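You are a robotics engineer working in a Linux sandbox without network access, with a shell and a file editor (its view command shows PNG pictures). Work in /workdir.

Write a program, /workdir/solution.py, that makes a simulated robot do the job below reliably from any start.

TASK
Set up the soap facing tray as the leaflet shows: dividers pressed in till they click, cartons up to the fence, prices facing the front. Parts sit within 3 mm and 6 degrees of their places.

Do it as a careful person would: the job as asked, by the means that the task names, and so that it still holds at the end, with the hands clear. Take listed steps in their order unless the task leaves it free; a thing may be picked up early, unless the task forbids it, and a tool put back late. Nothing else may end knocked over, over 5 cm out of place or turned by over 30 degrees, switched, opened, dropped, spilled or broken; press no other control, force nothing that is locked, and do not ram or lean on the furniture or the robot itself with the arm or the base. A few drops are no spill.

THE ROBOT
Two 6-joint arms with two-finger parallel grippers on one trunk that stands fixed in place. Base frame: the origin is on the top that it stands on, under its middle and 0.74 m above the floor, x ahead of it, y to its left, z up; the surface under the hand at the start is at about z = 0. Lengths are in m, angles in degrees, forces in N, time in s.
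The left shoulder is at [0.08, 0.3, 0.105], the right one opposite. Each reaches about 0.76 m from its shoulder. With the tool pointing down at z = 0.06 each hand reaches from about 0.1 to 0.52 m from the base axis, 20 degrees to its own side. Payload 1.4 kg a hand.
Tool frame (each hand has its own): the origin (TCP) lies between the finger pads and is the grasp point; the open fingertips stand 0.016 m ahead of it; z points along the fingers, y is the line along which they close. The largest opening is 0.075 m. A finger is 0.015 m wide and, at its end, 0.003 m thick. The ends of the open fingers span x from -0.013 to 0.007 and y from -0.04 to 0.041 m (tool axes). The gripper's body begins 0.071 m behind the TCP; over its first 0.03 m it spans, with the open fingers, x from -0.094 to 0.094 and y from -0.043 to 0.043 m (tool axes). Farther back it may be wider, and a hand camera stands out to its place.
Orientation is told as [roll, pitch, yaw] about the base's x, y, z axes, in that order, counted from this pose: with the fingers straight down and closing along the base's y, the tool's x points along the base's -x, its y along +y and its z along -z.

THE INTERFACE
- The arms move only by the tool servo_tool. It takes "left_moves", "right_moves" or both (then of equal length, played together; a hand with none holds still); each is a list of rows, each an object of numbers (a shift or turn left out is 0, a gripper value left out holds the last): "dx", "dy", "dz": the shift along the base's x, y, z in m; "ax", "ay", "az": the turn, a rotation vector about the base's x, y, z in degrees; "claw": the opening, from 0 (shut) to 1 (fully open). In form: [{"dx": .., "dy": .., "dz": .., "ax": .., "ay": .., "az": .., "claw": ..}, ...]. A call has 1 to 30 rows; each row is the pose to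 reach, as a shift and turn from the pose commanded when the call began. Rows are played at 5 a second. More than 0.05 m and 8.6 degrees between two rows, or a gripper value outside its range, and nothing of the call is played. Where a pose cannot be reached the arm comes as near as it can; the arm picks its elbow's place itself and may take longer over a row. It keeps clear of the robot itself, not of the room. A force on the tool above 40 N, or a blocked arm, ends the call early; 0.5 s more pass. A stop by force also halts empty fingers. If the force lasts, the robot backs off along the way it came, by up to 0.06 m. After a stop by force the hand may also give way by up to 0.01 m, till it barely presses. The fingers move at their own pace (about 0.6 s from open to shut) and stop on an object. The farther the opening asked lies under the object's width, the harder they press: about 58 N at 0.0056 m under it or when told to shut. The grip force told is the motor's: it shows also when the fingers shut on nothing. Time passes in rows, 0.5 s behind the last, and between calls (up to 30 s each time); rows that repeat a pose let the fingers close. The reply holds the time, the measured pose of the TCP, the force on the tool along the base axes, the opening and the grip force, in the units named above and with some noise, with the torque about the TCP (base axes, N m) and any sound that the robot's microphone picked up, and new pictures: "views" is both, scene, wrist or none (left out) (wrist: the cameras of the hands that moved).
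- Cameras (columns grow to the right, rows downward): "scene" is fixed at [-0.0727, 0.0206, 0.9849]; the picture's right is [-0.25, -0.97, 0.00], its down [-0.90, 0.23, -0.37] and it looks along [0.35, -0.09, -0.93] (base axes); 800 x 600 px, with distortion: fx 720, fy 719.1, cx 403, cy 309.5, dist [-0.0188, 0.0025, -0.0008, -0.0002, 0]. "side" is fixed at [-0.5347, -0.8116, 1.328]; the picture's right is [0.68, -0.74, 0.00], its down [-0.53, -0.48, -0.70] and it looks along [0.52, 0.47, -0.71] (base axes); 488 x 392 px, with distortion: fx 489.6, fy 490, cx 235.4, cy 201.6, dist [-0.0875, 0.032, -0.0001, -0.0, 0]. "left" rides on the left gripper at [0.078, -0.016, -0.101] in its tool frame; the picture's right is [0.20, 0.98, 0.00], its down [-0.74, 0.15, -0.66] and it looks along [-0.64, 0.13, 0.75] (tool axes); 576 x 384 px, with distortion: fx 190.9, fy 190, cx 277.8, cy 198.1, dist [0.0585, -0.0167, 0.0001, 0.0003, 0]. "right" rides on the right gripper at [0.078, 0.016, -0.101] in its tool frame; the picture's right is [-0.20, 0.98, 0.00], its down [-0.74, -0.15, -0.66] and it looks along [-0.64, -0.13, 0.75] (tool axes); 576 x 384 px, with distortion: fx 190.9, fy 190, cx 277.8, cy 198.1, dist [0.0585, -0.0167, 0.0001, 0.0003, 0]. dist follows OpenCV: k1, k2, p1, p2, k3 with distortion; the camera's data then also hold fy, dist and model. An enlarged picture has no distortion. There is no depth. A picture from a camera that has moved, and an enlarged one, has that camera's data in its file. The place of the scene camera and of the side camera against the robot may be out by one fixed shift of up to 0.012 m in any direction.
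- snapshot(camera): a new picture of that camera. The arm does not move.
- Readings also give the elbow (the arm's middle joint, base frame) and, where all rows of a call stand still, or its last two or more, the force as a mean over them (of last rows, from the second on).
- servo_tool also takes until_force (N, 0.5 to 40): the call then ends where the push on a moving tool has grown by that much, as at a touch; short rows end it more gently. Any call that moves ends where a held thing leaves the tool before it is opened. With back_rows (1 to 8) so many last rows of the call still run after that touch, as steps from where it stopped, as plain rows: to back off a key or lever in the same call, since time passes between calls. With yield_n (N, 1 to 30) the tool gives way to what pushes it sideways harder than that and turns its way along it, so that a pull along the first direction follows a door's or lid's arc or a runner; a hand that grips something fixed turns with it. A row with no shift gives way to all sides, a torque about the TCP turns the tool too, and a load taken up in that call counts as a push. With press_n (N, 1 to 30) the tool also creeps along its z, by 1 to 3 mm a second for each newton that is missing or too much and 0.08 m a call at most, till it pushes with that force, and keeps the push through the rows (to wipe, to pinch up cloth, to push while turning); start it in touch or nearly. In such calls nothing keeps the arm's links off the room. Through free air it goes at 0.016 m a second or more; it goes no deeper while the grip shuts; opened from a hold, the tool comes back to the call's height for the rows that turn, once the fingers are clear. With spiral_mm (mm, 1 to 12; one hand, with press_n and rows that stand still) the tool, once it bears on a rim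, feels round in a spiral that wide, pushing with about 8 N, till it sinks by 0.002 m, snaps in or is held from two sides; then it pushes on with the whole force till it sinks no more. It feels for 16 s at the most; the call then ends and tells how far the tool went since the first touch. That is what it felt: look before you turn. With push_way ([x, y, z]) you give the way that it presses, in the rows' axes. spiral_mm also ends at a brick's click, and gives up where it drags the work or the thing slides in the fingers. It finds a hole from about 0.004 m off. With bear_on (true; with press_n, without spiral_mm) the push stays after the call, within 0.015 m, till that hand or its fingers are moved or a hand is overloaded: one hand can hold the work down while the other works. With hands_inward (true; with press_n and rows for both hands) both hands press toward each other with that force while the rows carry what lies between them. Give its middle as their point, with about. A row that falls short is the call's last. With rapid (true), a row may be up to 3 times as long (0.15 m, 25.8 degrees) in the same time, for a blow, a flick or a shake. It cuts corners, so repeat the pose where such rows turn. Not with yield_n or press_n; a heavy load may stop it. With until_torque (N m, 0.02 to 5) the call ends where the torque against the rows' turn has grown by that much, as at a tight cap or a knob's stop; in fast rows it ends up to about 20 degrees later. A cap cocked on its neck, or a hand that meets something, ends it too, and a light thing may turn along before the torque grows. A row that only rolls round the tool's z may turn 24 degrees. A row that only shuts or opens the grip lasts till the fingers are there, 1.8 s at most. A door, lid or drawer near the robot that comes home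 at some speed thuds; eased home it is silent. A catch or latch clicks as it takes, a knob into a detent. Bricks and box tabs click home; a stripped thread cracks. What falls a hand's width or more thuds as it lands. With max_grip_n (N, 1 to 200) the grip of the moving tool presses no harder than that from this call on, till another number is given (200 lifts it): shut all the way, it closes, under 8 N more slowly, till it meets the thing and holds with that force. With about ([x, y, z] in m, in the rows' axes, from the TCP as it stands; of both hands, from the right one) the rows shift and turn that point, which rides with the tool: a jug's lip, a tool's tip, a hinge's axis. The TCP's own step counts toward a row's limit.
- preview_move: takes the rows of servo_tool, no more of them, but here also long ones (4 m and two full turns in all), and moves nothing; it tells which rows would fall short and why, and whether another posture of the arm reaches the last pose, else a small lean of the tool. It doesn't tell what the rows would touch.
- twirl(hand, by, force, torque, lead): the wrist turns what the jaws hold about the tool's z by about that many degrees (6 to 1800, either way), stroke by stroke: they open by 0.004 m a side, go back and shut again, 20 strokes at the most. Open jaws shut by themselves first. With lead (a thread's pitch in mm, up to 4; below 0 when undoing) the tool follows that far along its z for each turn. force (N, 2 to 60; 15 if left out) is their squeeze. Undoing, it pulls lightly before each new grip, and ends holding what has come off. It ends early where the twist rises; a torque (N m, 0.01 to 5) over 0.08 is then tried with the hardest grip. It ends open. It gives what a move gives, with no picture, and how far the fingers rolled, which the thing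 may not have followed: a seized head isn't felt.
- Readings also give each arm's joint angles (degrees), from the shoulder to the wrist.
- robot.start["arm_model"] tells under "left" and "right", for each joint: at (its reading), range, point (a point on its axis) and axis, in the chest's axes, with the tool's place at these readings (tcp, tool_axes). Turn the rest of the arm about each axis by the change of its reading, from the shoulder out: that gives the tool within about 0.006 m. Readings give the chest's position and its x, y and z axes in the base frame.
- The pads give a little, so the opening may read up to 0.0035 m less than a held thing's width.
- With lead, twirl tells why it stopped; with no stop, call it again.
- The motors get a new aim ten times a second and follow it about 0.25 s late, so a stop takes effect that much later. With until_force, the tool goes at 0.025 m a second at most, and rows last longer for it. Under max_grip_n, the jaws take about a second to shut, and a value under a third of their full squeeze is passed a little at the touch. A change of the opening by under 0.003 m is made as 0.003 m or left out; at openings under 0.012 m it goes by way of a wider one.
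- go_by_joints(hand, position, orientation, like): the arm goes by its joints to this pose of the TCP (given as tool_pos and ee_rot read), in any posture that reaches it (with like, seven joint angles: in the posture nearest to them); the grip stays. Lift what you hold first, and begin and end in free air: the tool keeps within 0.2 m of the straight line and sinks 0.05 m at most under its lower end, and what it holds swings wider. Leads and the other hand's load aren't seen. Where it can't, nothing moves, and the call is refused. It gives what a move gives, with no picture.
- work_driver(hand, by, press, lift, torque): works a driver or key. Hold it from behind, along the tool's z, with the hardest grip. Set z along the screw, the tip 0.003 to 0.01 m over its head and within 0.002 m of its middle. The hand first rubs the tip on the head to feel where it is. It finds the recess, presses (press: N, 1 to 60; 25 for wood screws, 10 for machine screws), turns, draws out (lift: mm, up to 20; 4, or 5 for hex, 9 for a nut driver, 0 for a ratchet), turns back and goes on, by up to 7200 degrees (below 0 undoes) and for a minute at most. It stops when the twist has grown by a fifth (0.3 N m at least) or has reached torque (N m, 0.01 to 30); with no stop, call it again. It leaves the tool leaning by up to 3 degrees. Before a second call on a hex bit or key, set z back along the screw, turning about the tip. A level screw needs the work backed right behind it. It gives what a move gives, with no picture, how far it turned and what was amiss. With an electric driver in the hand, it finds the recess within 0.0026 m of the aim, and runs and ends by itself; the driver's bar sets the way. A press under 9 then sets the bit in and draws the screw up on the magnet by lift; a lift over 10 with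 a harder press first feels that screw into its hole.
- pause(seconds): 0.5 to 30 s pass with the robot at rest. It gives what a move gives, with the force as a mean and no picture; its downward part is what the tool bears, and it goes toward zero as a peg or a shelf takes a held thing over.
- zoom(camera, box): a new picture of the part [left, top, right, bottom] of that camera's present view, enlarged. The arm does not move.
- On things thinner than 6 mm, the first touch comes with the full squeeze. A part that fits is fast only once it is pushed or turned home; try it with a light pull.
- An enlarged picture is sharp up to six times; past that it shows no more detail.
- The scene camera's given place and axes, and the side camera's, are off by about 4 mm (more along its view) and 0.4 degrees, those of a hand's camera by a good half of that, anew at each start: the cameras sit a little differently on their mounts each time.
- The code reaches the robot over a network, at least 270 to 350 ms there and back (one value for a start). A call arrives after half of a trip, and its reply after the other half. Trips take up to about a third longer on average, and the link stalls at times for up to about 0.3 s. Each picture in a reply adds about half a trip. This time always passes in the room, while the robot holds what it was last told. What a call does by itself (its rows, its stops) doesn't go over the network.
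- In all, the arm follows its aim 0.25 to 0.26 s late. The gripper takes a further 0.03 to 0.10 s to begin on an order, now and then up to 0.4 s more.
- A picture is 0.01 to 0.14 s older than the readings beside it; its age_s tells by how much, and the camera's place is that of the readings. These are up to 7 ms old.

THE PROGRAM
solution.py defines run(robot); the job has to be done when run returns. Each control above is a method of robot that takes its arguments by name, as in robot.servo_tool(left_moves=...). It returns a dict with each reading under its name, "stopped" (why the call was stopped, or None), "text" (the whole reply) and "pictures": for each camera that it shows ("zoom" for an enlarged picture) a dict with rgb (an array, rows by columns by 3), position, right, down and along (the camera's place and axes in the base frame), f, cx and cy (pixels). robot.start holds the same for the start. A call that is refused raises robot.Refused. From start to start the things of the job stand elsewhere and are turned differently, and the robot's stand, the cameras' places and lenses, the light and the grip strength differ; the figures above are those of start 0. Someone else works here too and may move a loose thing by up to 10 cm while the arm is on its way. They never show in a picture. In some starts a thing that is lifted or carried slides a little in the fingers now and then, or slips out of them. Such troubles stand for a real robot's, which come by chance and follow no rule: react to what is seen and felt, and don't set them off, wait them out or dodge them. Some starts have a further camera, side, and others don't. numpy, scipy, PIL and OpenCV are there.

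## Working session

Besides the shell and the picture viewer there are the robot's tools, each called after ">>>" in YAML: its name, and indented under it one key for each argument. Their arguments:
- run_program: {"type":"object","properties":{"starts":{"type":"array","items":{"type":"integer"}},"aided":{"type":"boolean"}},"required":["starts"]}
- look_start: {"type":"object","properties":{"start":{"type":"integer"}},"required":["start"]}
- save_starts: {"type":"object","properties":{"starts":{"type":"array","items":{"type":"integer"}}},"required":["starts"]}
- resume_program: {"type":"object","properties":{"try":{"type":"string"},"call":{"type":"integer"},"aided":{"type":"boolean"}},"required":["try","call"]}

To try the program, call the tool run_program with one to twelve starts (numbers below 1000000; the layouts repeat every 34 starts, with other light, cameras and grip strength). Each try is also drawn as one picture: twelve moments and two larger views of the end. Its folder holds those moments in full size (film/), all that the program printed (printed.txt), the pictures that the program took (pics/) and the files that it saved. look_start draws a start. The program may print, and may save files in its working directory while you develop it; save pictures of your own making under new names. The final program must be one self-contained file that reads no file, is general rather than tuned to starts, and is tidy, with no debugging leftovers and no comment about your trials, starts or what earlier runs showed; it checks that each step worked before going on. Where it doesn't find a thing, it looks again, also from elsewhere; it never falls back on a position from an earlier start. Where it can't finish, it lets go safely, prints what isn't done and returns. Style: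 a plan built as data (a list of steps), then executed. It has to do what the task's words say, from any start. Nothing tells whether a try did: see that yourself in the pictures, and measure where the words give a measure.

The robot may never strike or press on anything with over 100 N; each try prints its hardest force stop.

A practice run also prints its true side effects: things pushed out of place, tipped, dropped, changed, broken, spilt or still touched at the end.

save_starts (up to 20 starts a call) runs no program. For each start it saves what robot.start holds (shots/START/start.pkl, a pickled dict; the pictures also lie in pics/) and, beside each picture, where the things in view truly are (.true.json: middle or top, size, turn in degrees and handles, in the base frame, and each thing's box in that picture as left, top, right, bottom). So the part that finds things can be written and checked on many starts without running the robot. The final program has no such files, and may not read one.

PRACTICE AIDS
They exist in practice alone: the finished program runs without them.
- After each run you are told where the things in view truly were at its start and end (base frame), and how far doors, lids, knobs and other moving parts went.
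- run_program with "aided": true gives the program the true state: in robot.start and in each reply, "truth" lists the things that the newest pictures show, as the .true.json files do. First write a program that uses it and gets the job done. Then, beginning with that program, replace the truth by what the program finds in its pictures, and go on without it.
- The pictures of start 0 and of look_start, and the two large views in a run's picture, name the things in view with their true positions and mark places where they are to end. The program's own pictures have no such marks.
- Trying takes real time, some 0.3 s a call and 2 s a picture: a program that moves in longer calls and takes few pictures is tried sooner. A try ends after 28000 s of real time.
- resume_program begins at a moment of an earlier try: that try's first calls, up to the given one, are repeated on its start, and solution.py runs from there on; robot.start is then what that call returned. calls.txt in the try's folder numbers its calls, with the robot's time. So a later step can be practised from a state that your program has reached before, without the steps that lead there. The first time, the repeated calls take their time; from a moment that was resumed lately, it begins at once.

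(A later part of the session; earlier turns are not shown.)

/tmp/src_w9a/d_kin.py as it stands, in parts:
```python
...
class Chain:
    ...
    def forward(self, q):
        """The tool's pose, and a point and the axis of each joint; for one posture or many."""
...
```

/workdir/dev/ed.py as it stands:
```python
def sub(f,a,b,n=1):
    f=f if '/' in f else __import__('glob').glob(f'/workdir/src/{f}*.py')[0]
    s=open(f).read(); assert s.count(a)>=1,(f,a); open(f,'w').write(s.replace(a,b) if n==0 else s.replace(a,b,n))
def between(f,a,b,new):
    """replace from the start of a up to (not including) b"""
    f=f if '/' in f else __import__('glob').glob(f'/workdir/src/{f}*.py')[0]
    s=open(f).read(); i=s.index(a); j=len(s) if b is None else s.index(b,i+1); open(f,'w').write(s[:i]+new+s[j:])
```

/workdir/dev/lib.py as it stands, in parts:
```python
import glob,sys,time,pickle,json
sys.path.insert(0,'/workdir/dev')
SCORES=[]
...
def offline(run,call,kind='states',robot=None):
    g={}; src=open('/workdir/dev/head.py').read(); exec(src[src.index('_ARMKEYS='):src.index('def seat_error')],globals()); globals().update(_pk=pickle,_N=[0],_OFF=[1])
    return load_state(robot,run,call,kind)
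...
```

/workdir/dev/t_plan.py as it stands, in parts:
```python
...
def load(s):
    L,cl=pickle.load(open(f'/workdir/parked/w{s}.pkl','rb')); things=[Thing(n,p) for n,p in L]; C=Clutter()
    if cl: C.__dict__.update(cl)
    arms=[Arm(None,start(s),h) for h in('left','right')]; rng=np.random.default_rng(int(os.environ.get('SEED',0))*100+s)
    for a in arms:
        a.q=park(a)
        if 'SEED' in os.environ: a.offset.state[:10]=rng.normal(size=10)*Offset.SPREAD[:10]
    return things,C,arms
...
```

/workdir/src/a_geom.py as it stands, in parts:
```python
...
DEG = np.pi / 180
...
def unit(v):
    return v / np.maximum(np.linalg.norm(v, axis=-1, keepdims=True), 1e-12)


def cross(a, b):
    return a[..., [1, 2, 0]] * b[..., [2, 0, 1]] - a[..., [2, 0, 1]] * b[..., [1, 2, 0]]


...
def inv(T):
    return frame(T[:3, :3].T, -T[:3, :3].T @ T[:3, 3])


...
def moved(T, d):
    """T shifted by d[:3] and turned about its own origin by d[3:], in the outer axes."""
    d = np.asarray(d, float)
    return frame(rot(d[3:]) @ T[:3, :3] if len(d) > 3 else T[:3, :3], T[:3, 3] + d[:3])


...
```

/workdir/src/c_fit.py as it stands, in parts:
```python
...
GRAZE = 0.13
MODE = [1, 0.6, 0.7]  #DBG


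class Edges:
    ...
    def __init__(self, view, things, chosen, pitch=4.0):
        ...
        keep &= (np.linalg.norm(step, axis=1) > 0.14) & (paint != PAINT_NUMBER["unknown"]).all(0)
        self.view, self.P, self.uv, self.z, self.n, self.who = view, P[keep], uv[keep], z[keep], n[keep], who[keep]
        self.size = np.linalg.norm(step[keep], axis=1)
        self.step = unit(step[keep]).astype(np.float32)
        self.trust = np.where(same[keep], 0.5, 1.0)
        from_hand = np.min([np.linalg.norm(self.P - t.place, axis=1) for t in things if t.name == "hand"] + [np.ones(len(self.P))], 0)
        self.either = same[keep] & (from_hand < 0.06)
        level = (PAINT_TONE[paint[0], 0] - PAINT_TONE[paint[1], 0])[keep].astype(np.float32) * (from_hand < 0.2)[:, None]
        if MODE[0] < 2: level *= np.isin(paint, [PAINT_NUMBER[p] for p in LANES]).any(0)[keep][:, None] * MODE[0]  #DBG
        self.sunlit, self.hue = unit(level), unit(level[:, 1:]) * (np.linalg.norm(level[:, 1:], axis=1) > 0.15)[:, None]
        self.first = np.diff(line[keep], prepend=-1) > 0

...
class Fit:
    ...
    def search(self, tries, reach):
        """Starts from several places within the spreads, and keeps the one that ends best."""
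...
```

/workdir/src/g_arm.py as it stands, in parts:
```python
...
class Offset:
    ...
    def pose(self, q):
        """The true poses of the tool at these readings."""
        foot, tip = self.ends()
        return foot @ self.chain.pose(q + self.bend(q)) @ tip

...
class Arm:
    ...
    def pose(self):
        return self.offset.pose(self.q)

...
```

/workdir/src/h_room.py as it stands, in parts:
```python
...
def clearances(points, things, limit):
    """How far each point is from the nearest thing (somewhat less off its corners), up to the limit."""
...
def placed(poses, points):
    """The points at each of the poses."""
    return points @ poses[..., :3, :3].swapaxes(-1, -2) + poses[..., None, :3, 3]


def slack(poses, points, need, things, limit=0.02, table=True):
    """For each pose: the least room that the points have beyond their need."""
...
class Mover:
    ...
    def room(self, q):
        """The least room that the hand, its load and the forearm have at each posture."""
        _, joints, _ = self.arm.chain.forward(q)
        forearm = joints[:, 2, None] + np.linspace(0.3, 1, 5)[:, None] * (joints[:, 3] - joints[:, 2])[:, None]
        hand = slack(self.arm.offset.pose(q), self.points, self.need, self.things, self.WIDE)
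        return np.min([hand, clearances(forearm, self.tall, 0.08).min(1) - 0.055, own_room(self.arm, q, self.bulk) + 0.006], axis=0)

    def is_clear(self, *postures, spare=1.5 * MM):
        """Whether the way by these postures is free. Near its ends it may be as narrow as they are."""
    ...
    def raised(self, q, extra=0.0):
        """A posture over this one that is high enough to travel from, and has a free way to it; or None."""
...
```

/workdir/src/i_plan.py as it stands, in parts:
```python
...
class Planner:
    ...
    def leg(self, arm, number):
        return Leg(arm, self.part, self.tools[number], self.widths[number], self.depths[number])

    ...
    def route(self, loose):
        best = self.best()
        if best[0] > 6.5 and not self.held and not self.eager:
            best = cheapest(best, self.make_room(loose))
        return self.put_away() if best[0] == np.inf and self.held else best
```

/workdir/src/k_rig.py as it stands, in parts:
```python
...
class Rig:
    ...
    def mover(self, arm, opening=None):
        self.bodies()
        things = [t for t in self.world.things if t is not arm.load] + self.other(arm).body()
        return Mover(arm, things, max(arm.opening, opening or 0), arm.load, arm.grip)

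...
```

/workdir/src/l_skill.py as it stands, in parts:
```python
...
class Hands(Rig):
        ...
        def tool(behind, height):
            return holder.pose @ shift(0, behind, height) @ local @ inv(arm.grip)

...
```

```bash
cd /workdir; cat > /tmp/p4.py <<'EOF'
import sys; sys.path.insert(0,'/workdir/dev')
from ed import *
between('c_','        if MODE[0] < 2','        self.sunlit,','')
sub('c_','MODE = [1, 0.6, 0.7]  #DBG\n','')
sub('c_','MODE[2]','0.7'); sub('c_','MODE[1]','0.6')
EOF
python /tmp/p4.py; python - <<'EOF'
import pickle,numpy as np
np.set_printoptions(precision=2,suppress=True,linewidth=200)
R=sum((pickle.load(open(f'/tmp/looks{k}.pkl','rb')) for k in(0,1)),[])
for run,call,kind,how,row in sorted(R,key=lambda r:r[:2]):
    if row[2,0]<.5 or (how=='grip' and np.abs(row[2,1:4]).max()>3): print(run,call,kind,how,row[0,:4],row[2,:4])
EOF
cd dev; export OMP_NUM_THREADS=1; cat > /tmp/t3.py <<'EOF'
import sys; sys.path.insert(0,'/workdir/dev')
from fake import *
J=offline('024_start13',669,robot=Replay); step=('pink carton', (-70, -27.6, 50)); legs=J.route(step); leg=legs[0]; arm=leg.arm
print(leg.rise_in,leg.gap,np.round(leg.tool[:3,1:],2).T)
import re
l=[l for l in open('/workdir/runs/024_start13/texts.txt') if l.startswith('679 ')][0]
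q=np.array(eval(re.search(r'left_joint angles: (\[.*?\])',l)[1]))[arm.chain.used]*DEG
arm.q=q; arm.load=leg.part; arm.grip=inv(leg.tool); arm.opening=0.05
mv=J.mover(arm); print(np.round(q/DEG),mv.room(q[None]),mv.raised(q))
qp=arm.joints(moved(leg.part.pose@leg.tool,Z*leg.rise_in))[0]; print(np.round(qp/DEG),mv.room(qp[None]),mv.raised(qp))
T=arm.offset.pose(q); out = unit((T[:3, 3] - arm.chain.points[0]) * (1, 1, 0))
options = sorted((lean / 12 + abs(back) / 0.025, lean, back) for lean in range(0, 61, 6) for back in (0, 0.025, 0.05, 0.1, -0.04))
poses = np.array([moved(T, np.r_[-back * out, cross(out, Z) * lean * DEG]) for _, lean, back in options])
poses[:, 2, 3] += np.maximum(mv.HIGH - placed(poses, mv.points)[..., 2].min(1), 0)
P,m=arm.joints(poses)
for o,p,mm in list(zip(options,P,m))[:25]: print(o[1:],round(mm/DEG),round(mv.room(p[None])[0]*1000,1),mv.is_clear(q,p),np.round(mv.room(np.linspace(q,p,6))*1000,1))
_, joints, _ = arm.chain.forward(q[None]); print(joints[0])
forearm = joints[:, 2, None] + np.linspace(0.3, 1, 5)[:, None] * (joints[:, 3] - joints[:, 2])[:, None]
print(clearances(forearm, mv.tall, 0.08)-.055, slack(arm.offset.pose(q[None]), mv.points, mv.need, mv.things, mv.WIDE))
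EOF
python /tmp/t3.py
```

```text
022_start2 417 tic grip [ 0.67  3.08  0.64 -1.85] [ 0.77  3.01  0.69 -1.79]
022_start9 428 sle grip [0.77 0.63 6.11 1.21] [0.8  0.59 6.07 1.23]
022_start9 444 sle grip [0.85 0.43 3.52 3.87] [0.87 0.43 3.43 3.84]
022_start9 449 sle grip [0.73 0.38 6.8  2.93] [0.77 0.26 6.56 3.23]
023_start3 231 sle grip [0.74 0.71 0.83 3.42] [0.84 0.66 0.77 3.45]
023_start3 332 tic grip [ 0.28 -1.02  1.64 -1.92] [ 0.29 -0.53  1.34 -1.57]
023_start3 467 tic grip [ 0.41 -3.25  7.67  0.12] [0.71 0.2  3.42 0.1 ]
023_start4 446 tic grip [ 0.32 -1.82 -4.94  1.04] [ 0.55 -2.02 -5.17  1.15]
023_start4 447 tic grip [ 0.42 -1.6  -4.87  1.11] [ 0.8  -2.13 -4.13  1.04]
023_start4 450 tic grip [ 0.48 -3.16 -0.74  3.4 ] [ 0.65 -2.69 -0.66  3.33]
023_start4 858 car part [ 0.27 -0.96  3.6   0.05] [ 0.23 -0.96  3.6   0.05]
024_start13 495 tic grip [ 0.3  -3.34  2.62 -5.66] [  0.4  -14.78   4.25   0.89]
024_start13 496 tic grip [ 0.52 -3.88  1.93 -1.21] [ 0.52 -3.88  1.98 -1.18]
024_start13 507 tic grip [ 0.31  2.46  1.49 -0.25] [ 0.46  1.5  -0.01  0.15]
024_start21 727 car grip [ 0.37 -1.21  0.02  0.09] [ 0.43 -0.76  0.46 -0.72]
0.03 0.009 [[ 1.    0.    0.  ]
 [ 0.   -0.34 -0.94]
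 [ 0.    0.    0.03]]
[ 79.  23.  84.  66.  70. -73.] [0.01] None
[ 79.  23.  77.  73.  70. -73.] [0.01] [ 1.37  0.44  1.07  1.5   1.22 -1.28]
(0, 0) 2 9.3 False [9.4 9.  8.9 8.8 9.  9.3]
(6, 0) 11 6.7 True [ 9.4 10.2 11.2 11.9  8.8  6.7]
(0, 0.025) 5 2.1 True [ 9.4 10.2 11.2 12.2  8.8  2.1]
(12, 0) 20 3.2 True [ 9.4 11.3  8.8  7.3  9.3  3.2]
(6, 0.025) 13 -5.7 True [ 9.4 11.4  9.   7.1 -0.4 -5.7]
(18, 0) 28 -3.9 True [ 9.4 11.1  7.2  8.   0.7 -3.9]
(0, -0.04) -6 7.5 False [ 9.4  6.7  7.6 10.7  8.9  7.5]
(0, 0.05) 7 -19.1 True [  9.4  11.4   9.3  -0.1  -9.4 -19.1]
(12, 0.025) 21 -13.5 True [  9.4  11.2   7.3   0.6  -5.5 -13.5]
(24, 0) 37 -9.4 True [ 9.4  8.5  9.2  1.8 -3.8 -9.4]
(6, -0.04) 6 5.8 False [9.4 8.3 7.3 6.6 6.1 5.8]
(6, 0.05) 14 -23.6 True [  9.4  11.4   4.7  -4.4 -15.4 -23.6]
(18, 0.025) 29 -18.6 True [  9.4   8.6   5.3  -3.3 -11.5 -18.6]
(30, 0) 45 -14.5 True [  9.4   6.1   7.1  -1.6  -7.8 -14.5]
(12, -0.04) 17 11.4 False [ 9.4  9.5  9.8 10.2 10.8 11.4]
(12, 0.05) 21 -28.0 True [  9.4   8.7   0.7  -9.8 -19.8 -28. ]
(24, 0.025) 37 -22.8 True [  9.4   6.1   1.3  -6.6 -15.1 -22.8]
(36, 0) 45 -19.1 True [  9.4   6.9   4.   -4.1 -11.4 -19.1]
(18, -0.04) 26 8.5 False [ 9.4 10.7 11.8  8.   6.8  8.5]
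(18, 0.05) 28 -32.0 True [  9.4   6.2  -2.1 -13.4 -23.1 -32. ]
(30, 0.025) 45 -26.4 True [  9.4   7.1  -1.   -9.5 -18.5 -26.4]
(42, 0) 45 -23.1 True [  9.4   7.7   1.6  -6.2 -14.4 -23.1]
(24, -0.04) 36 10.9 False [ 9.4 11.7  6.4  8.2 10.8 10.9]
(0, 0.1) 8 -29.1 False [  9.4   8.9  -8.2 -22.7 -33.6 -29.1]
(24, 0.05) 36 -33.7 True [  9.4   7.3  -4.2 -16.5 -26.1 -33.7]
[[ 0.06  0.3   0.06]
 [ 0.06  0.28  0.1 ]
 [ 0.08  0.18  0.35]
 [ 0.13 -0.07  0.34]
 [ 0.14 -0.11  0.27]
 [ 0.12 -0.08  0.23]]
[[0.03 0.02 0.01 0.02 0.03]] [0.01]
```

```bash
cd /workdir; grep -n -B9 -A12 "something keeps" runs/024_start21/trace.txt | grep -v seated | cut -c1-250; grep -n -B8 -A6 "out of its reach" runs/024_start13/trace.txt | cut -c1-250; grep "out of reach" runs/024_start13/texts.txt | cut -c1-1200
```

```text
413-[413] route 4.5 green ticket [ 0.526 -0.247  0.005] [('right', [[0.0, 0.0, 1.0], [0.17, 0.98, 0.0], [-0.0, -0.01, 0.0]]), ('left', [[-1.0, -0.0, -0.0], [0.0, 0.17, -0.98], [0.0, -0.0, 0.02]])] last  
414-[416] look r OK car:0.91/86 car:1.00/67 tic:0.93/199 hand [-0.3 -5.2  0.1 -0.1  0.1 -0.5] part [ 0.7  1.2 -0.1 -0.1  0.   0. ]  true [233.8 136.1   5. ] tilt 90 est-true [-0.3 -0.4  0.1]
415-[418] look r OK car:0.92/79 car:0.99/79 tic:0.93/234 hand [-0.5 -1.9 -1.  -0.   0.1 -0.1] part [ 0.7  0.2  0.  -0.1  0.  -0.2]  true [233.8 136.1   5. ] tilt 90 est-true [-0.4  0.3  0.2]
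416-[419]    trim False 4.29 [ 0.   -0.99  0.   -0.7  -0.73  0.  ] [ 10.07  43.76  65.69  63.35  82.05 -65.34]
417-[420]    trim False 0.41 [0. 0. 0. 0. 0. 0.] [ 10.04  42.7   65.51  62.83  81.17 -65.4 ]
418-[421]    trim False 2.5 [ 0.    0.32  0.    0.    0.   -1.03] [ 10.26  43.    67.59  60.59  81.77 -65.35]
419-[422]    trim False 5.38 [ 0.    0.66  0.    0.   -0.14  0.21] [ 10.17  43.06  66.84  61.25  81.69 -66.41]
420-[423]    trim False 4.82 [0.  0.6 0.  0.  0.  0. ] [ 10.2   43.58  66.05  61.97  81.63 -66.17]
421-[423] at grasp [ -0.7  -0.   -4.7  -2.8  -4.2 -13.7]
422:[423] TROUBLE something keeps the right fingers from the green ticket
429-[429] ===== ('green ticket', (0, -49.4, 40)) 2 869
430-[429] route 5.7 green ticket [ 0.528 -0.245  0.005] [('right', [[0.0, 0.0, 1.0], [0.17, 0.98, 0.0], [-0.0, -0.01, 0.0]]), ('left', [[-1.0, -0.0, -0.0], [0.0, 0.17, -0.98], [0.0, -0.0, 0.02]])] last  
431-[432] look r OK car:0.93/78 car:1.00/72 tic:0.94/213 hand [-0.2 -1.2  0.3 -0.1 -0.1 -0.1] part [ 0.1 -0.1 -0.  -0.1  0.   0.1]  true [233.7 136.2   5. ] tilt 90 est-true [-0.3  0.4  0.2]
432-[434] look r OK car:0.94/76 car:0.99/75 div:0.57/14 tic:0.93/238 hand [-0.9 -0.9 -1.2 -0.3  0.1  0.4] part [ 0.6 -0.8 -0.  -0.1  0.   0.1]  true [233.7 136.2   5. ] tilt 90 est-true [0.6 1.  0.1]
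433-[435]    trim False 3.97 [ 0.   -0.62  0.   -0.75  0.    0.43] [ 10.06  43.68  65.21  63.78  81.99 -65.42]
434-[436]    trim False 1.33 [ 0.    0.    0.    0.43  0.   -0.78] [ 10.13  43.41  64.59  63.3   81.98 -64.92]
145-[151] HEARD  snap
146-[152] down [-1.6  0.2 -0.2 16.9 26.5 -0.9] [-2.6  2.2  1. ]
147-[155] RESULT divider True [0. 0. 0. 0. 0. 0.]
148-[159] ===== ('divider', (-105, 3.4, 33)) 1 351
149-[159] route 1.5 divider [0.197 0.307 0.033] [('left', [[-1.0, -0.0, -0.0], [0.0, 0.0, -1.0], [0.0, 0.02, 0.01]])] last  
150-[161] look l OK rac:0.58/815 div:0.67/107 hand [ 0.  -0.7  0.9 -0.1 -0.1 -0. ] part [-0.5 -0.1 -0.   1.   0.1 -0.2]  true [-346.9 -193.8   33. ] tilt 0 est-true [ 0.8 -2.3 -0. ]
151-[163] look l OK rac:0.60/732 div:0.72/109 hand [-0.1 -0.6 -0.1 -0.1  0.1  0. ] part [ 0.2  0.4  0.1  0.6  0.  -0.1]  true [-346.9 -193.8   33. ] tilt 0 est-true [ 0.4 -2.1  0.1]
152-[164]    trim False 0.45 [ 0.    0.    0.    0.    0.   -0.37] [ -6.74 -14.98 129.05  64.16  91.2   -3.25]
153:[165] TROUBLE the left arm was stopped: the pose is out of its reach
154-[171] ===== ('divider', (-105, 3.4, 33)) 2 372
155-[171] route 2.8 divider [0.197 0.308 0.033] [('left', [[-1.0, -0.0, -0.0], [0.0, 0.0, -1.0], [0.0, 0.02, 0.01]])] last  
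156-[173] look l OK rac:0.65/757 div:0.67/105 hand [ 0.1 -0.3  0.2  0.  -0.1  0.1] part [ 0.3  0.   0.  -0.1 -0.  -0. ]  true [-346.9 -193.8   33. ] tilt 0 est-true [ 0.3 -1.8  0.1]
157-[175] look l OK rac:0.58/724 div:0.68/109 hand [-0.1 -0.3  0.  -0.1  0.1 -0. ] part [-0.1  0.   0.1  0.4  0.   0.1]  true [-346.9 -193.8   33. ] tilt 0 est-true [ 0.3 -1.9  0.1]
158-[176]    trim False 0.57 [ 0.   -0.28  0.    0.    0.    0.33] [ -6.79 -14.91 129.01  64.31  91.51  -3.29]
159-[177]    trim False 1.22 [ 0.    0.38  0.    0.    0.   -0.59] [ -6.29 -13.24 134.29  57.37  91.83  -2.6 ]
165 servo_tool {'left_moves': 7} time_s: 316.2 | left_tool_pos: [0.2214, 0.3256, 0.0475] | left_ee_rot: [1.6, -1.8, 3.5] | left_contact_force: [-1.0, 1.3, 1.9] | left_torque: [-0.07, 0.07, -0.04] | left_gripper_width: 0.0221 | left_grip_force: 0.1 | left_joint angles: [-6.6, -13.7, 0.0, 134.1, 57.7, 91.5, -3.2] | left_elbow: [0.0181, 0.2951, 0.3619] | left hand out of reach, approached as far as the arm can: row 6 (row 6: the arm would meet the robot's body; short by 0.003 m and 0.0 degrees) | right_tool_pos: [-0.0044, -0.5369, 0.2505] | right_ee_rot: [-0.2, -29.8, -104.9] | right_contact_force: [-0.1, 0.5, 0.2] | right_torque: [-0.03, 0.0, 0.01] | right_gripper_width: 0.075 | right_grip_force: 0.0 | right_joint angles: [-105.1, -16.7, 0.0, 91.3, 75.6, 90.1, -0.2] | right_elbow: [0.0751, -0.2459, 0.358] | left joints allow a turn about the tool's z of: [120.0, -130.0] | chest position: [-0.0001, -0.0001, 0.105] | chest axes: [[1.0, 0.0, 0.0], [0.0, 1.0, 0.0], [0.0, 0.0, 1.0]]
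```

```bash
cd /workdir && wc -l src/*.py && cat src/h_room.py
```

```text
   163 src/a_geom.py
   113 src/b_models.py
   355 src/c_fit.py
    94 src/d_kin.py
   263 src/e_find.py
   324 src/f_world.py
   254 src/g_arm.py
   135 src/h_room.py
   344 src/i_plan.py
    11 src/j_job0.py
   260 src/k_rig.py
   328 src/l_skill.py
   145 src/m_job.py
  2789 total

# ---------------------------------------------------------------- room to move

def skin(solids, spacing):
    """Points all over the solids' faces, their corners among them."""
    points = []
    for s in solids:
        for triangle in s.corners[ConvexHull(s.corners).simplices]:
            n = int(2 * np.linalg.norm(triangle - np.roll(triangle, 1, 0), axis=1).max() / spacing) + 1
            points.append(np.array([(i, j, n - i - j) for i in range(n + 1) for j in range(n + 1 - i)]) @ triangle / n)
    points = np.vstack(points)
    return np.vstack([s.corners for s in solids] + [points[np.unique(np.floor(points / spacing), axis=0, return_index=True)[1]]])


@lru_cache(maxsize=None)
def hand_skin(sign, opening_mm):
    """Points on the hand, and the room that each needs: the farther from the fingertips, the more."""
    solids = hand_shape(sign, opening_mm).solids
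    points = np.vstack([skin(solids[k:6:3], s * MM) for k, s in enumerate((4.5, 8, 12))] + [skin(solids[6:], 22 * MM)])
    return points, 0.05 * np.hypot(points[:, 0], points[:, 2] - 0.016) - 0.3 * MM


@lru_cache(maxsize=None)
def part_skin(name):
    return skin(SHAPES[name].solids, 9 * MM)


def clearances(points, things, limit):
    """How far each point is from the nearest thing (somewhat less off its corners), up to the limit."""
    flat = points.reshape(-1, 3)
    x, y, z = np.ascontiguousarray(flat.T)
    nearest, lo, hi = np.full(len(flat), limit), np.array([x.min(), y.min(), z.min()]), np.array([x.max(), y.max(), z.max()])
    for thing in things:
        corners = thing.corners
        a, b = corners.min(0) - limit, corners.max(0) + limit
        if (a > hi).any() or (b < lo).any():
            continue
        near = np.flatnonzero((z < b[2]) & (x > a[0]) & (x < b[0]) & (y > a[1]) & (y < b[1]))
        local = np.ascontiguousarray(apply(inv(thing.pose), flat[near]).T)
        for s in thing.shape.solids if len(near) else ():
            a, b = s.corners.min(0) - limit, s.corners.max(0) + limit
            some = np.flatnonzero((local[0] > a[0]) & (local[0] < b[0]) & (local[1] > a[1]) & (local[1] < b[1]) & (local[2] < b[2]))
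            away = (s.planes[:, :3] @ local[:, some] + s.planes[:, 3:]).max(0)
            nearest[near[some]] = np.minimum(nearest[near[some]], away)
    return nearest.reshape(points.shape[:-1])


def placed(poses, points):
    """The points at each of the poses."""
    return points @ poses[..., :3, :3].swapaxes(-1, -2) + poses[..., None, :3, 3]


def slack(poses, points, need, things, limit=0.02, table=True):
    """For each pose: the least room that the points have beyond their need."""
    if not poses.size:
        return np.zeros(poses.shape[:-2])
    points = placed(poses, points)
    room = clearances(points, things, limit + need.max())
    return np.minimum(((np.minimum(room, points[..., 2] + 6 * MM - np.minimum(5 * need, 6 * MM).clip(0)) if table else room) - need).min(-1), limit)


def own_room(arm, q, points):
    """For each posture: how much farther the hand's points are from its own shoulder and upper arm than the robot insists on."""
    tool, joints, _ = arm.chain.forward(q)
    points, shoulder = placed(tool, points), joints[..., 1, None, :]
    rooms = []
    for end, least in ((shoulder * (1, 1, 0), 0.048), (joints[..., 2, None, :], 0.037)):
        link = end - shoulder
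        along = (((points - shoulder) * link).sum(-1, keepdims=True) / (link ** 2).sum(-1, keepdims=True)).clip(0, 1)
        rooms.append(np.linalg.norm(points - shoulder - along * link, axis=-1).min(-1) - least)
    return np.minimum(*rooms)


FIXTURES = [Thing("fixtures", np.eye(4), Shape([s])) for s in (
    link_solid(0.01 * Z, Z, 0.055), box(770, 900, -900, 900, 0, 600, "unknown"),
    *(link_solid(np.array([0.06, y, 0]), np.array([0.06, y, 0.11]), 0.052) for y in (-0.3, 0.3)))]


class Mover:
    """Finds ways through free air for one hand, with its load, among things."""

    HIGH = 0.105
    WIDE = 0.015

    def __init__(self, arm, things, opening, load=None, grip=None):
        self.arm, self.things = arm, things + FIXTURES
        self.points, self.need = hand_skin(arm.sign, round(opening / MM))
        self.bulk = self.points[self.points[:, 2] < -0.04]
        if load:
            held = apply(grip, part_skin(load.name))
            self.points, self.need = np.vstack([self.points, held]), np.r_[self.need, np.full(len(held), 2 * MM)]
        self.tall = [t for t in things if t.name in ("leaflet", "hand", "arm")] + FIXTURES[:2]

    def room(self, q):
        """The least room that the hand, its load and the forearm have at each posture."""
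        _, joints, _ = self.arm.chain.forward(q)
        forearm = joints[:, 2, None] + np.linspace(0.3, 1, 5)[:, None] * (joints[:, 3] - joints[:, 2])[:, None]
        hand = slack(self.arm.offset.pose(q), self.points, self.need, self.things, self.WIDE)
        return np.min([hand, clearances(forearm, self.tall, 0.08).min(1) - 0.055, own_room(self.arm, q, self.bulk) + 0.006], axis=0)

    def is_clear(self, *postures, spare=1.5 * MM):
        """Whether the way by these postures is free. Near its ends it may be as narrow as they are."""
        path = [postures[0]]
        for q in postures[1:]:
            path += list(np.linspace(path[-1], q, 3 + int(np.abs(q - path[-1]).max() / (3 * DEG)))[1:])
        path = np.array(path)
        along = np.r_[0, np.cumsum(np.linalg.norm(np.diff(self.arm.chain.pose(path)[:, :3, 3], axis=0), axis=1))]
        ends = self.room(path[[0, -1]]) - spare
        wanted = np.minimum((ends + 0.1 * (np.c_[along, along[-1] - along] - 0.02).clip(0)).min(1), 0.8 * self.WIDE - spare)
        return all((self.room(path[k::4]) >= wanted[k::4]).all() for k in (2, 0, 1, 3) if k < len(path))

    def raised(self, q, extra=0.0):
        """A posture over this one that is high enough to travel from, and has a free way to it; or None."""
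        T = self.arm.offset.pose(q)
        out = unit((T[:3, 3] - self.arm.chain.points[0]) * (1, 1, 0))
        options = sorted((lean / 12 + abs(back) / 0.025, lean, back) for lean in range(0, 61, 6) for back in (0, 0.025, 0.05, 0.1, -0.04))
        poses = np.array([moved(T, np.r_[-back * out, cross(out, Z) * lean * DEG]) for _, lean, back in options])
        poses[:, 2, 3] += np.maximum(self.HIGH + extra - placed(poses, self.points)[..., 2].min(1), 0)
        postures, margin = self.arm.joints(poses)
        fair = postures[margin > 2 * DEG][:12]
        return next((p for p, room in zip(fair, self.room(fair)) if room > 0.008 and self.is_clear(q, p)), None) if len(fair) else None

    def way(self, start, end):
        """Postures that lead from one high posture to another."""
        if self.is_clear(start, end):
            return [end]
        rng = np.random.default_rng(0)
        spread = np.array([0.15, 0.3, 0.25, 0.3, 0.25, 0.4]) * np.linspace(0.3, 1.6, 90)[:, None]
        for shares in ((0.5,), (0.15, 0.85)):
            vias = start + np.multiply.outer(shares, end - start)[None] + (rng.normal(size=(90, 6)) * spread - spread * (0, 0.7, 0, 0, 0, 0))[:, None]
            vias = np.clip(vias, self.arm.chain.least + 0.05, self.arm.chain.most - 0.05)
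            for via in vias[self.room(vias.reshape(-1, 6)).reshape(90, -1).min(1) >= 0.9 * self.WIDE]:
                if self.is_clear(start, *via, end):
                    return [*via, end]
        raise Trouble(f"the {self.arm.side} arm finds no free way")
```

```bash
cd /workdir && cat src/k_rig.py && cat /tmp/t3.py
```

```text
# ---------------------------------------------------------------- seeing and getting about

class Rig:
    """The two arms and the cameras, with what they know of the table."""

    GRIP_DOUBT = np.array([1.1 * MM, 0.4 * MM, 0.9 * MM, 0.4 * DEG, 0.9 * DEG, 0.4 * DEG])
    SLIP_DOUBT = np.array([4 * MM, 0.3 * MM, 4 * MM, 0.3 * DEG, 6 * DEG, 0.3 * DEG])

    def __init__(self, robot):
        self.robot, self.world, self.clutter, self.clicked = robot, World(), Clutter(), False
        self.visits = Counter()
        self.arms = [Arm(self.call, robot.start, side) for side in ("left", "right")]
        self.scene = Camera(self.call, "scene", robot.start["pictures"]["scene"], lambda view: self.eye.pose)
        self.eye = Thing("eye", self.scene.whole.given, FIXTURES[0].shape)

    def call(self, name, **arguments):
        try:
            reply = getattr(self.robot, name)(**arguments)
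        except self.robot.Refused as refusal:
            raise Trouble(f"{name} was refused: {refusal}") from refusal
        logcall(name, arguments, reply)  #DBG
        self.clicked |= any(sound in reply["text"].partition("heard:")[2] for sound in ("snap", "click"))
        for arm in self.arms:
            arm.read(reply)
        return reply

    @property
    def tray(self):
        return self.world.named("tray")[0]

    def other(self, arm):
        return self.arms[arm is self.arms[0]]

    def bodies(self):
        """The robot's own parts as things. Loads are brought to where their hands are."""
        for arm in self.arms:
            if arm.load:
                arm.load.pose = arm.pose @ arm.grip
        return [thing for arm in self.arms for thing in arm.body()]

    # -- moving

    def mover(self, arm, opening=None):
        self.bodies()
        things = [t for t in self.world.things if t is not arm.load] + self.other(arm).body()
        return Mover(arm, things, max(arm.opening, opening or 0), arm.load, arm.grip)

    def swing(self, arm, q, opening=None):
        if np.abs(q - arm.q).max() > 1.5 * DEG or opening is not None:
            arm.follow(np.linspace(arm.q, q, 12), opening=opening)

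    def rise(self, arm):
        """Takes the hand up to where it can travel."""
        q = self.mover(arm).raised(arm.q)
        if q is None:
            raise Trouble(f"the {arm.side} hand finds no way up")
        self.swing(arm, q)
        if not arm.in_step:
            arm.jump(q)

    def back_off(self, arm):
        """Takes a hand straight out of a tight place: upwards or, if it is empty, along its fingers."""
        mover, options = self.mover(arm), []
        for way in [Z] + [-arm.pose[:3, 2]] * (arm.load is None):
            poses = np.array([moved(arm.pose, way * d) for d in np.arange(0, 0.091, 0.01)])
            q, margin = arm.joints(poses)
            room = mover.room(q[:1 + np.cumprod(margin[1:] > -DEG).sum()])
            last = min([*np.flatnonzero(room > 0.008), len(room) - 1])
            options.append((room[:last + 1].min() + min(room[last], 0.008) + 0.001 * way[2], last, poses[last]))
        _, last, pose = max(options, key=lambda option: option[0])
        if last:
            arm.line(pose, free=False)

    def travel(self, arm, q, opening=None):
        """Goes up and across to a high posture."""
        self.rise(arm)
        for posture in self.mover(arm, opening).way(arm.q, q):
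            self.swing(arm, posture, opening)

    def come_over(self, arm, T, opening=None):
        """Travels to high above a pose."""
        q, margin = arm.joints(T)
        q = self.mover(arm, opening).raised(q) if margin > 0 else None
        if q is None:
            raise Trouble(f"the {arm.side} hand cannot come over its goal")
        self.travel(arm, q, opening)

    def come_down(self, arm, T):
        q, margin = arm.joints(T)
        if margin < -DEG or not self.mover(arm).is_clear(arm.q, q, spare=4 * MM):
            raise Trouble(f"the {arm.side} hand has no free way down")
        self.swing(arm, q)

    def rest_posture(self, arm):
        """Out of the scene camera's way; but a load stays over the table."""
        foot, swing = arm.chain.points[0] * (1, 1, 0), (30 if arm.load else 105) * DEG * arm.sign
        return arm.chain.solve(shift(*foot) @ turn(Z, swing) @ frame(rot(-30 * DEG * Y) @ TOOL_DOWN, (0.25, 0, 0.25)))

    def park(self, arm):
        if not arm.parked:
            self.travel(arm, self.rest_posture(arm))
            arm.parked = True

    # -- the hand cameras

    def look(self, arm, target=None, doubt=None, zoom=2.2):
        """Learns from a hand picture where the hand and its load are; and the target, if its place has a doubt.

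        Tells whether the picture shows the load and the target."""
        save_case(self, arm, target, doubt, zoom)  #DBG
        cover, grip = arm.offset.expect(arm.q), arm.grip
        self.bodies()
        held, targets = [arm.load] * bool(arm.load), [target] * bool(target)
        spots = corners_of(held + targets)
        near = np.linalg.norm(spots - arm.pose[:3, 3], axis=1)
        spots = spots[near < near.min() + 0.11]
        view = arm.camera.close_up(np.vstack([spots + d for d in (-0.008, 0.008)]), zoom, anew=True)
        arm.grip = arm.first_grip
        hand = self.bodies()[2 * self.arms.index(arm)]
        things = self.world.things + [hand] + self.other(arm).body()
        marks = [t for t in self.world.things if t not in (*held, target, self.other(arm).load) and t.name != "leaflet"
                 and view.inside(view.project(t.corners)[0]).mean() > (0.1 if t.name == "tray" else 0.3)]
        marks = sorted(marks, key=lambda t: (t.name != "tray", norm(t.place - hand.place)))[:4]
        freedoms = [flat_freedom([t], t.doubt, t.doubt / norm(t.shape.hi[:2]), 0.3 * MM) for t in marks if t.name != "tray"]
        freedoms += [Freedom(targets, shift(*target.place), doubt)] if doubt is not None else []
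        freedoms += [Freedom(held, hand.pose, self.SLIP_DOUBT if arm.unsure else self.GRIP_DOUBT)] if held else []
        freedoms += [Freedom([view, hand] + held, shift(*hand.place), cover)]
        fit = Fit([view], things, marks + targets + held, freedoms, tries=10)
        shares = [best_fit(view, [t for t in things if t is not target], target, ASTRAY_DOUBT) if t.astray else fit.share(t) for t in targets]
        shares += [self.check_grip(t, view, things, hand, grip, fit.share(t)) for t in held]
        loglook(self, arm, view, things, fit, min(shares) > 0.4)  #DBG
        if min(shares) <= 0.4:
            fit.undo()
            arm.grip = grip
            return False
        for t in marks:
            t.pose = fit.before.get(t, t.pose)
        if doubt is not None:
            target.doubt = min(target.doubt, 0.8 * MM)
        arm.offset.learn(hand.pose, fit.doubt(freedoms[-1]))
        if held:
            arm.grip = inv(hand.pose) @ arm.load.pose
        return True

    def check_grip(self, load, view, things, hand, grip, share):
        """Lets a load lie otherwise in the fingers if that fits clearly better. Gives the share of its edges that show."""
        fitted = load.pose
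        for wider in (1,) if share > 0.5 else (1, 3):
            load.pose = hand.pose @ grip
            fit = Fit([view], things, [load], [Freedom([load], hand.pose, wider * self.SLIP_DOUBT)], tries=12 * wider)
            trace('   slip?', round(share, 2), round(fit.share(load), 2), np.round(gap(UPRIGHT, inv(fitted) @ load.pose) * (1e3, 1e3, 1e3, 57, 57, 57), 1))  #DBG
            if fit.share(load) > max(share + 0.15, 0.55):
                trace('SLID')  #DBG
                return fit.share(load)
        load.pose = fitted
        return share

    def must_see(self, arm, target=None, doubt=None):
        """Looks, and once more with a wider view and wider doubts if it has to."""
        if not (self.look(arm, target, doubt) or self.look(arm, target, None if doubt is None else 10 * doubt, zoom=1.4)):
            self.world.suspects.add(target)
            names = " and the ".join(t.name for t in (arm.load, target) if t)
            raise Trouble(f"the {arm.side} camera does not show the {names} as expected")

    def fit_mount(self, arm, views):
        """Finds how the camera sits on the hand, from the outline of the open fingers."""
        fingers = Thing("fingers", shift(0, 0, 1), Shape([s for side in SIDES for s in finger_solids(side, arm.opening, 0)]))
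        for view in views:
            view.pose = fingers.pose @ arm.given_mount
        fit = Fit(views, [fingers], [fingers], [Freedom(views, views[0].pose, [2 * MM] * 3 + [0.25 * DEG] * 3)], tries=10)
        trace('mount', arm.side, round(fit.share(fingers), 2), np.round(gap(arm.given_mount, inv(fingers.pose) @ views[0].pose) * 1000, 1))  #DBG
        if fit.share(fingers) > 0.3:
            arm.mount = inv(fingers.pose) @ views[0].pose

    # -- the scene camera

    def level(self):
        """Finds the scene camera's height and tilt from the sizes that known things have in its pictures."""
        views = [view for _, _, view in self.scene.kept]
        things = [t for t in self.world.things if t.name != "leaflet"]
        freedoms = [flat_freedom([t], 0.004, 0.01) for t in things]
        tilt = Freedom(views + [self.eye], shift(*self.tray.place), (0, 0, 0.012, 0.5 * DEG, 0.5 * DEG, 0))
        for _ in range(2):
            Fit(views, self.world.things + self.bodies(), things, freedoms + [tilt], pitch=8, reach=5)
            trace('level', np.round(tilt.change * 1000, 1))  #DBG
            freedoms = [flat_freedom([t], 0.004, 0.01) for t in things]
            tilt = Freedom(views + [self.eye], shift(*self.tray.place), (0, 0, 0.006, 0.3 * DEG, 0.3 * DEG, 0))

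    def survey(self):
        """With the arms out of the way: checks the things' places, and searches for those that have none."""
        view, bodies = self.scene.shot(), self.bodies()
        self.world.review(self.scene, view, bodies, [arm.load for arm in self.arms])
        if not self.world.is_complete():
            survey = self.world.search(self.scene, view, bodies)
            self.world.note_backdrop(survey)
            self.clutter = Clutter(survey)

    def sight_along(self, arm, holder):
        """Finds where along its length the fence is held. The hand's camera looks along it and cannot tell that."""
        things, fence = self.world.things + self.bodies(), arm.load
        view = self.scene.close_up(corners_of([fence, holder]), anew=True)
        slide = Freedom([fence], fence.pose, (3 * MM, 1 * MM, 0.5 * MM, 0, 0.3 * DEG, 0.5 * DEG))
        fit = Fit([view], things, [fence, holder], [slide, Freedom([view], shift(*holder.place), (MM, MM, 0, 0, 0, 0.2 * DEG))], 10)
        trace('along', round(fit.share(fence), 2), round(fit.share(holder), 2), np.round(slide.change * 1000, 1), np.round(np.sqrt(fit.doubt(slide)[0, 0]) * 1000, 2), np.round(fit.freedoms[1].change * 1000, 1))  #DBG
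        fit.undo()
        if fit.share(fence) > 0.5 and fit.doubt(slide)[0, 0] < MM ** 2:
            arm.grip, arm.first_grip = (grip @ shift(slide.change[0], 0, 0) for grip in (arm.grip, arm.first_grip))

    def lookout(self, arm, place, lean, roll):
        """The posture with the hand high over a place, or as near to it as it can come."""
        out = (place - arm.chain.points[0]) * (1, 1, 0)
        place = place - unit(out) * max(0, norm(out) - 0.4)
        return arm.joints(shift(*place) @ turn(Z, heading(out)) @ turn(Y, -lean * DEG) @ turn(Z, roll * DEG) @ frame(TOOL_DOWN))[0]

    def search_below(self, arm):
        known = list(self.world.things)
        self.world.search(arm.camera, arm.camera.shot().from_above(), self.bodies())
        for thing in set(self.world.things) - set(known):
            thing.doubt = 5 * MM

    def look_for(self, name, count=1):
        """Goes from lookout to lookout until so many things of this name have been found; to each twice at the most.

        It begins near the thing's last place. The scene camera looks first: it now sees what the parked arm hid."""
        last = next((t.place for t in self.world.forgotten[::-1] if t.name == name), np.array([0.15, 0, 0]))
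        while len(self.world.named(name)) < count:
            posts = [(arm, self.lookout(arm, np.array([x, y * arm.sign, 0.2]), 18, roll * arm.sign)) for (x, y, roll), arm in product(LOOKOUTS, self.arms)]
            k = int(np.argmin([self.visits[name, k] + 0.5 * norm(apply(arm.offset.pose(q) @ arm.mount, 0.3 * Z) - last) for k, (arm, q) in enumerate(posts)]))
            if self.visits[name, k] >= 2:
                raise Trouble(f"the {name} is nowhere in sight")
            self.visits[name, k] += 1
            arm, q = posts[k]
            self.park(self.other(arm))
            self.travel(arm, q, None if arm.load else Arm.FULL)
            self.world.search(self.scene, self.scene.shot(), self.bodies())
            if len(self.world.named(name)) < count:
                self.search_below(arm)

    def begin(self):
        """Clears the view, finds the things, and lets each hand camera find its bearings on the tray."""
        for arm in self.arms:
            arm.jump(arm.chain.solve(moved(arm.pose, (-0.04, 0, 0.09, 0, -25 * DEG, 0))))
            self.fit_mount(arm, [arm.camera.close_up(apply(arm.pose, FINGERTIPS), anew=True)])
            self.swing(arm, self.rest_posture(arm))
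            arm.parked = True
        self.survey()
        self.look_for("tray")
        self.level()
        for arm in self.arms:
            self.park(self.other(arm))
            for ahead, aside, height, lean, roll in BEARINGS:
                self.travel(arm, self.lookout(arm, self.tray.place + (ahead, aside * arm.sign, height), lean, roll), Arm.FULL)
                self.look(arm, self.tray, zoom=1.3)


# Where a hand goes to search the table (x, y, roll), and to see the tray (its offsets from the tray, lean, roll).
LOOKOUTS = [(0.35, 0.4, 0), (0.33, 0.15, 0), (0.33, 0.3, 90), (0.33, 0.3, -90), (0.22, 0.1, -100), (0.24, 0.42, 100)]
BEARINGS = [(-0.06, 0.03, 0.2, 25, 0), (-0.05, 0.07, 0.16, 20, 40), (-0.03, 0, 0.15, 25, -35)]
FINGERTIPS = np.array([[x, y, z] for x, z in ((6, 18), (-50, -32), (8, -32)) for y in (-52, 52)]) * MM
import sys; sys.path.insert(0,'/workdir/dev')
from fake import *
J=offline('024_start13',669,robot=Replay); step=('pink carton', (-70, -27.6, 50)); legs=J.route(step); leg=legs[0]; arm=leg.arm
print(leg.rise_in,leg.gap,np.round(leg.tool[:3,1:],2).T)
import re
l=[l for l in open('/workdir/runs/024_start13/texts.txt') if l.startswith('679 ')][0]
q=np.array(eval(re.search(r'left_joint angles: (\[.*?\])',l)[1]))[arm.chain.used]*DEG
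arm.q=q; arm.load=leg.part; arm.grip=inv(leg.tool); arm.opening=0.05
mv=J.mover(arm); print(np.round(q/DEG),mv.room(q[None]),mv.raised(q))
qp=arm.joints(moved(leg.part.pose@leg.tool,Z*leg.rise_in))[0]; print(np.round(qp/DEG),mv.room(qp[None]),mv.raised(qp))
T=arm.offset.pose(q); out = unit((T[:3, 3] - arm.chain.points[0]) * (1, 1, 0))
options = sorted((lean / 12 + abs(back) / 0.025, lean, back) for lean in range(0, 61, 6) for back in (0, 0.025, 0.05, 0.1, -0.04))
poses = np.array([moved(T, np.r_[-back * out, cross(out, Z) * lean * DEG]) for _, lean, back in options])
poses[:, 2, 3] += np.maximum(mv.HIGH - placed(poses, mv.points)[..., 2].min(1), 0)
P,m=arm.joints(poses)
for o,p,mm in list(zip(options,P,m))[:25]: print(o[1:],round(mm/DEG),round(mv.room(p[None])[0]*1000,1),mv.is_clear(q,p),np.round(mv.room(np.linspace(q,p,6))*1000,1))
_, joints, _ = arm.chain.forward(q[None]); print(joints[0])
forearm = joints[:, 2, None] + np.linspace(0.3, 1, 5)[:, None] * (joints[:, 3] - joints[:, 2])[:, None]
print(clearances(forearm, mv.tall, 0.08)-.055, slack(arm.offset.pose(q[None]), mv.points, mv.need, mv.things, mv.WIDE))
```

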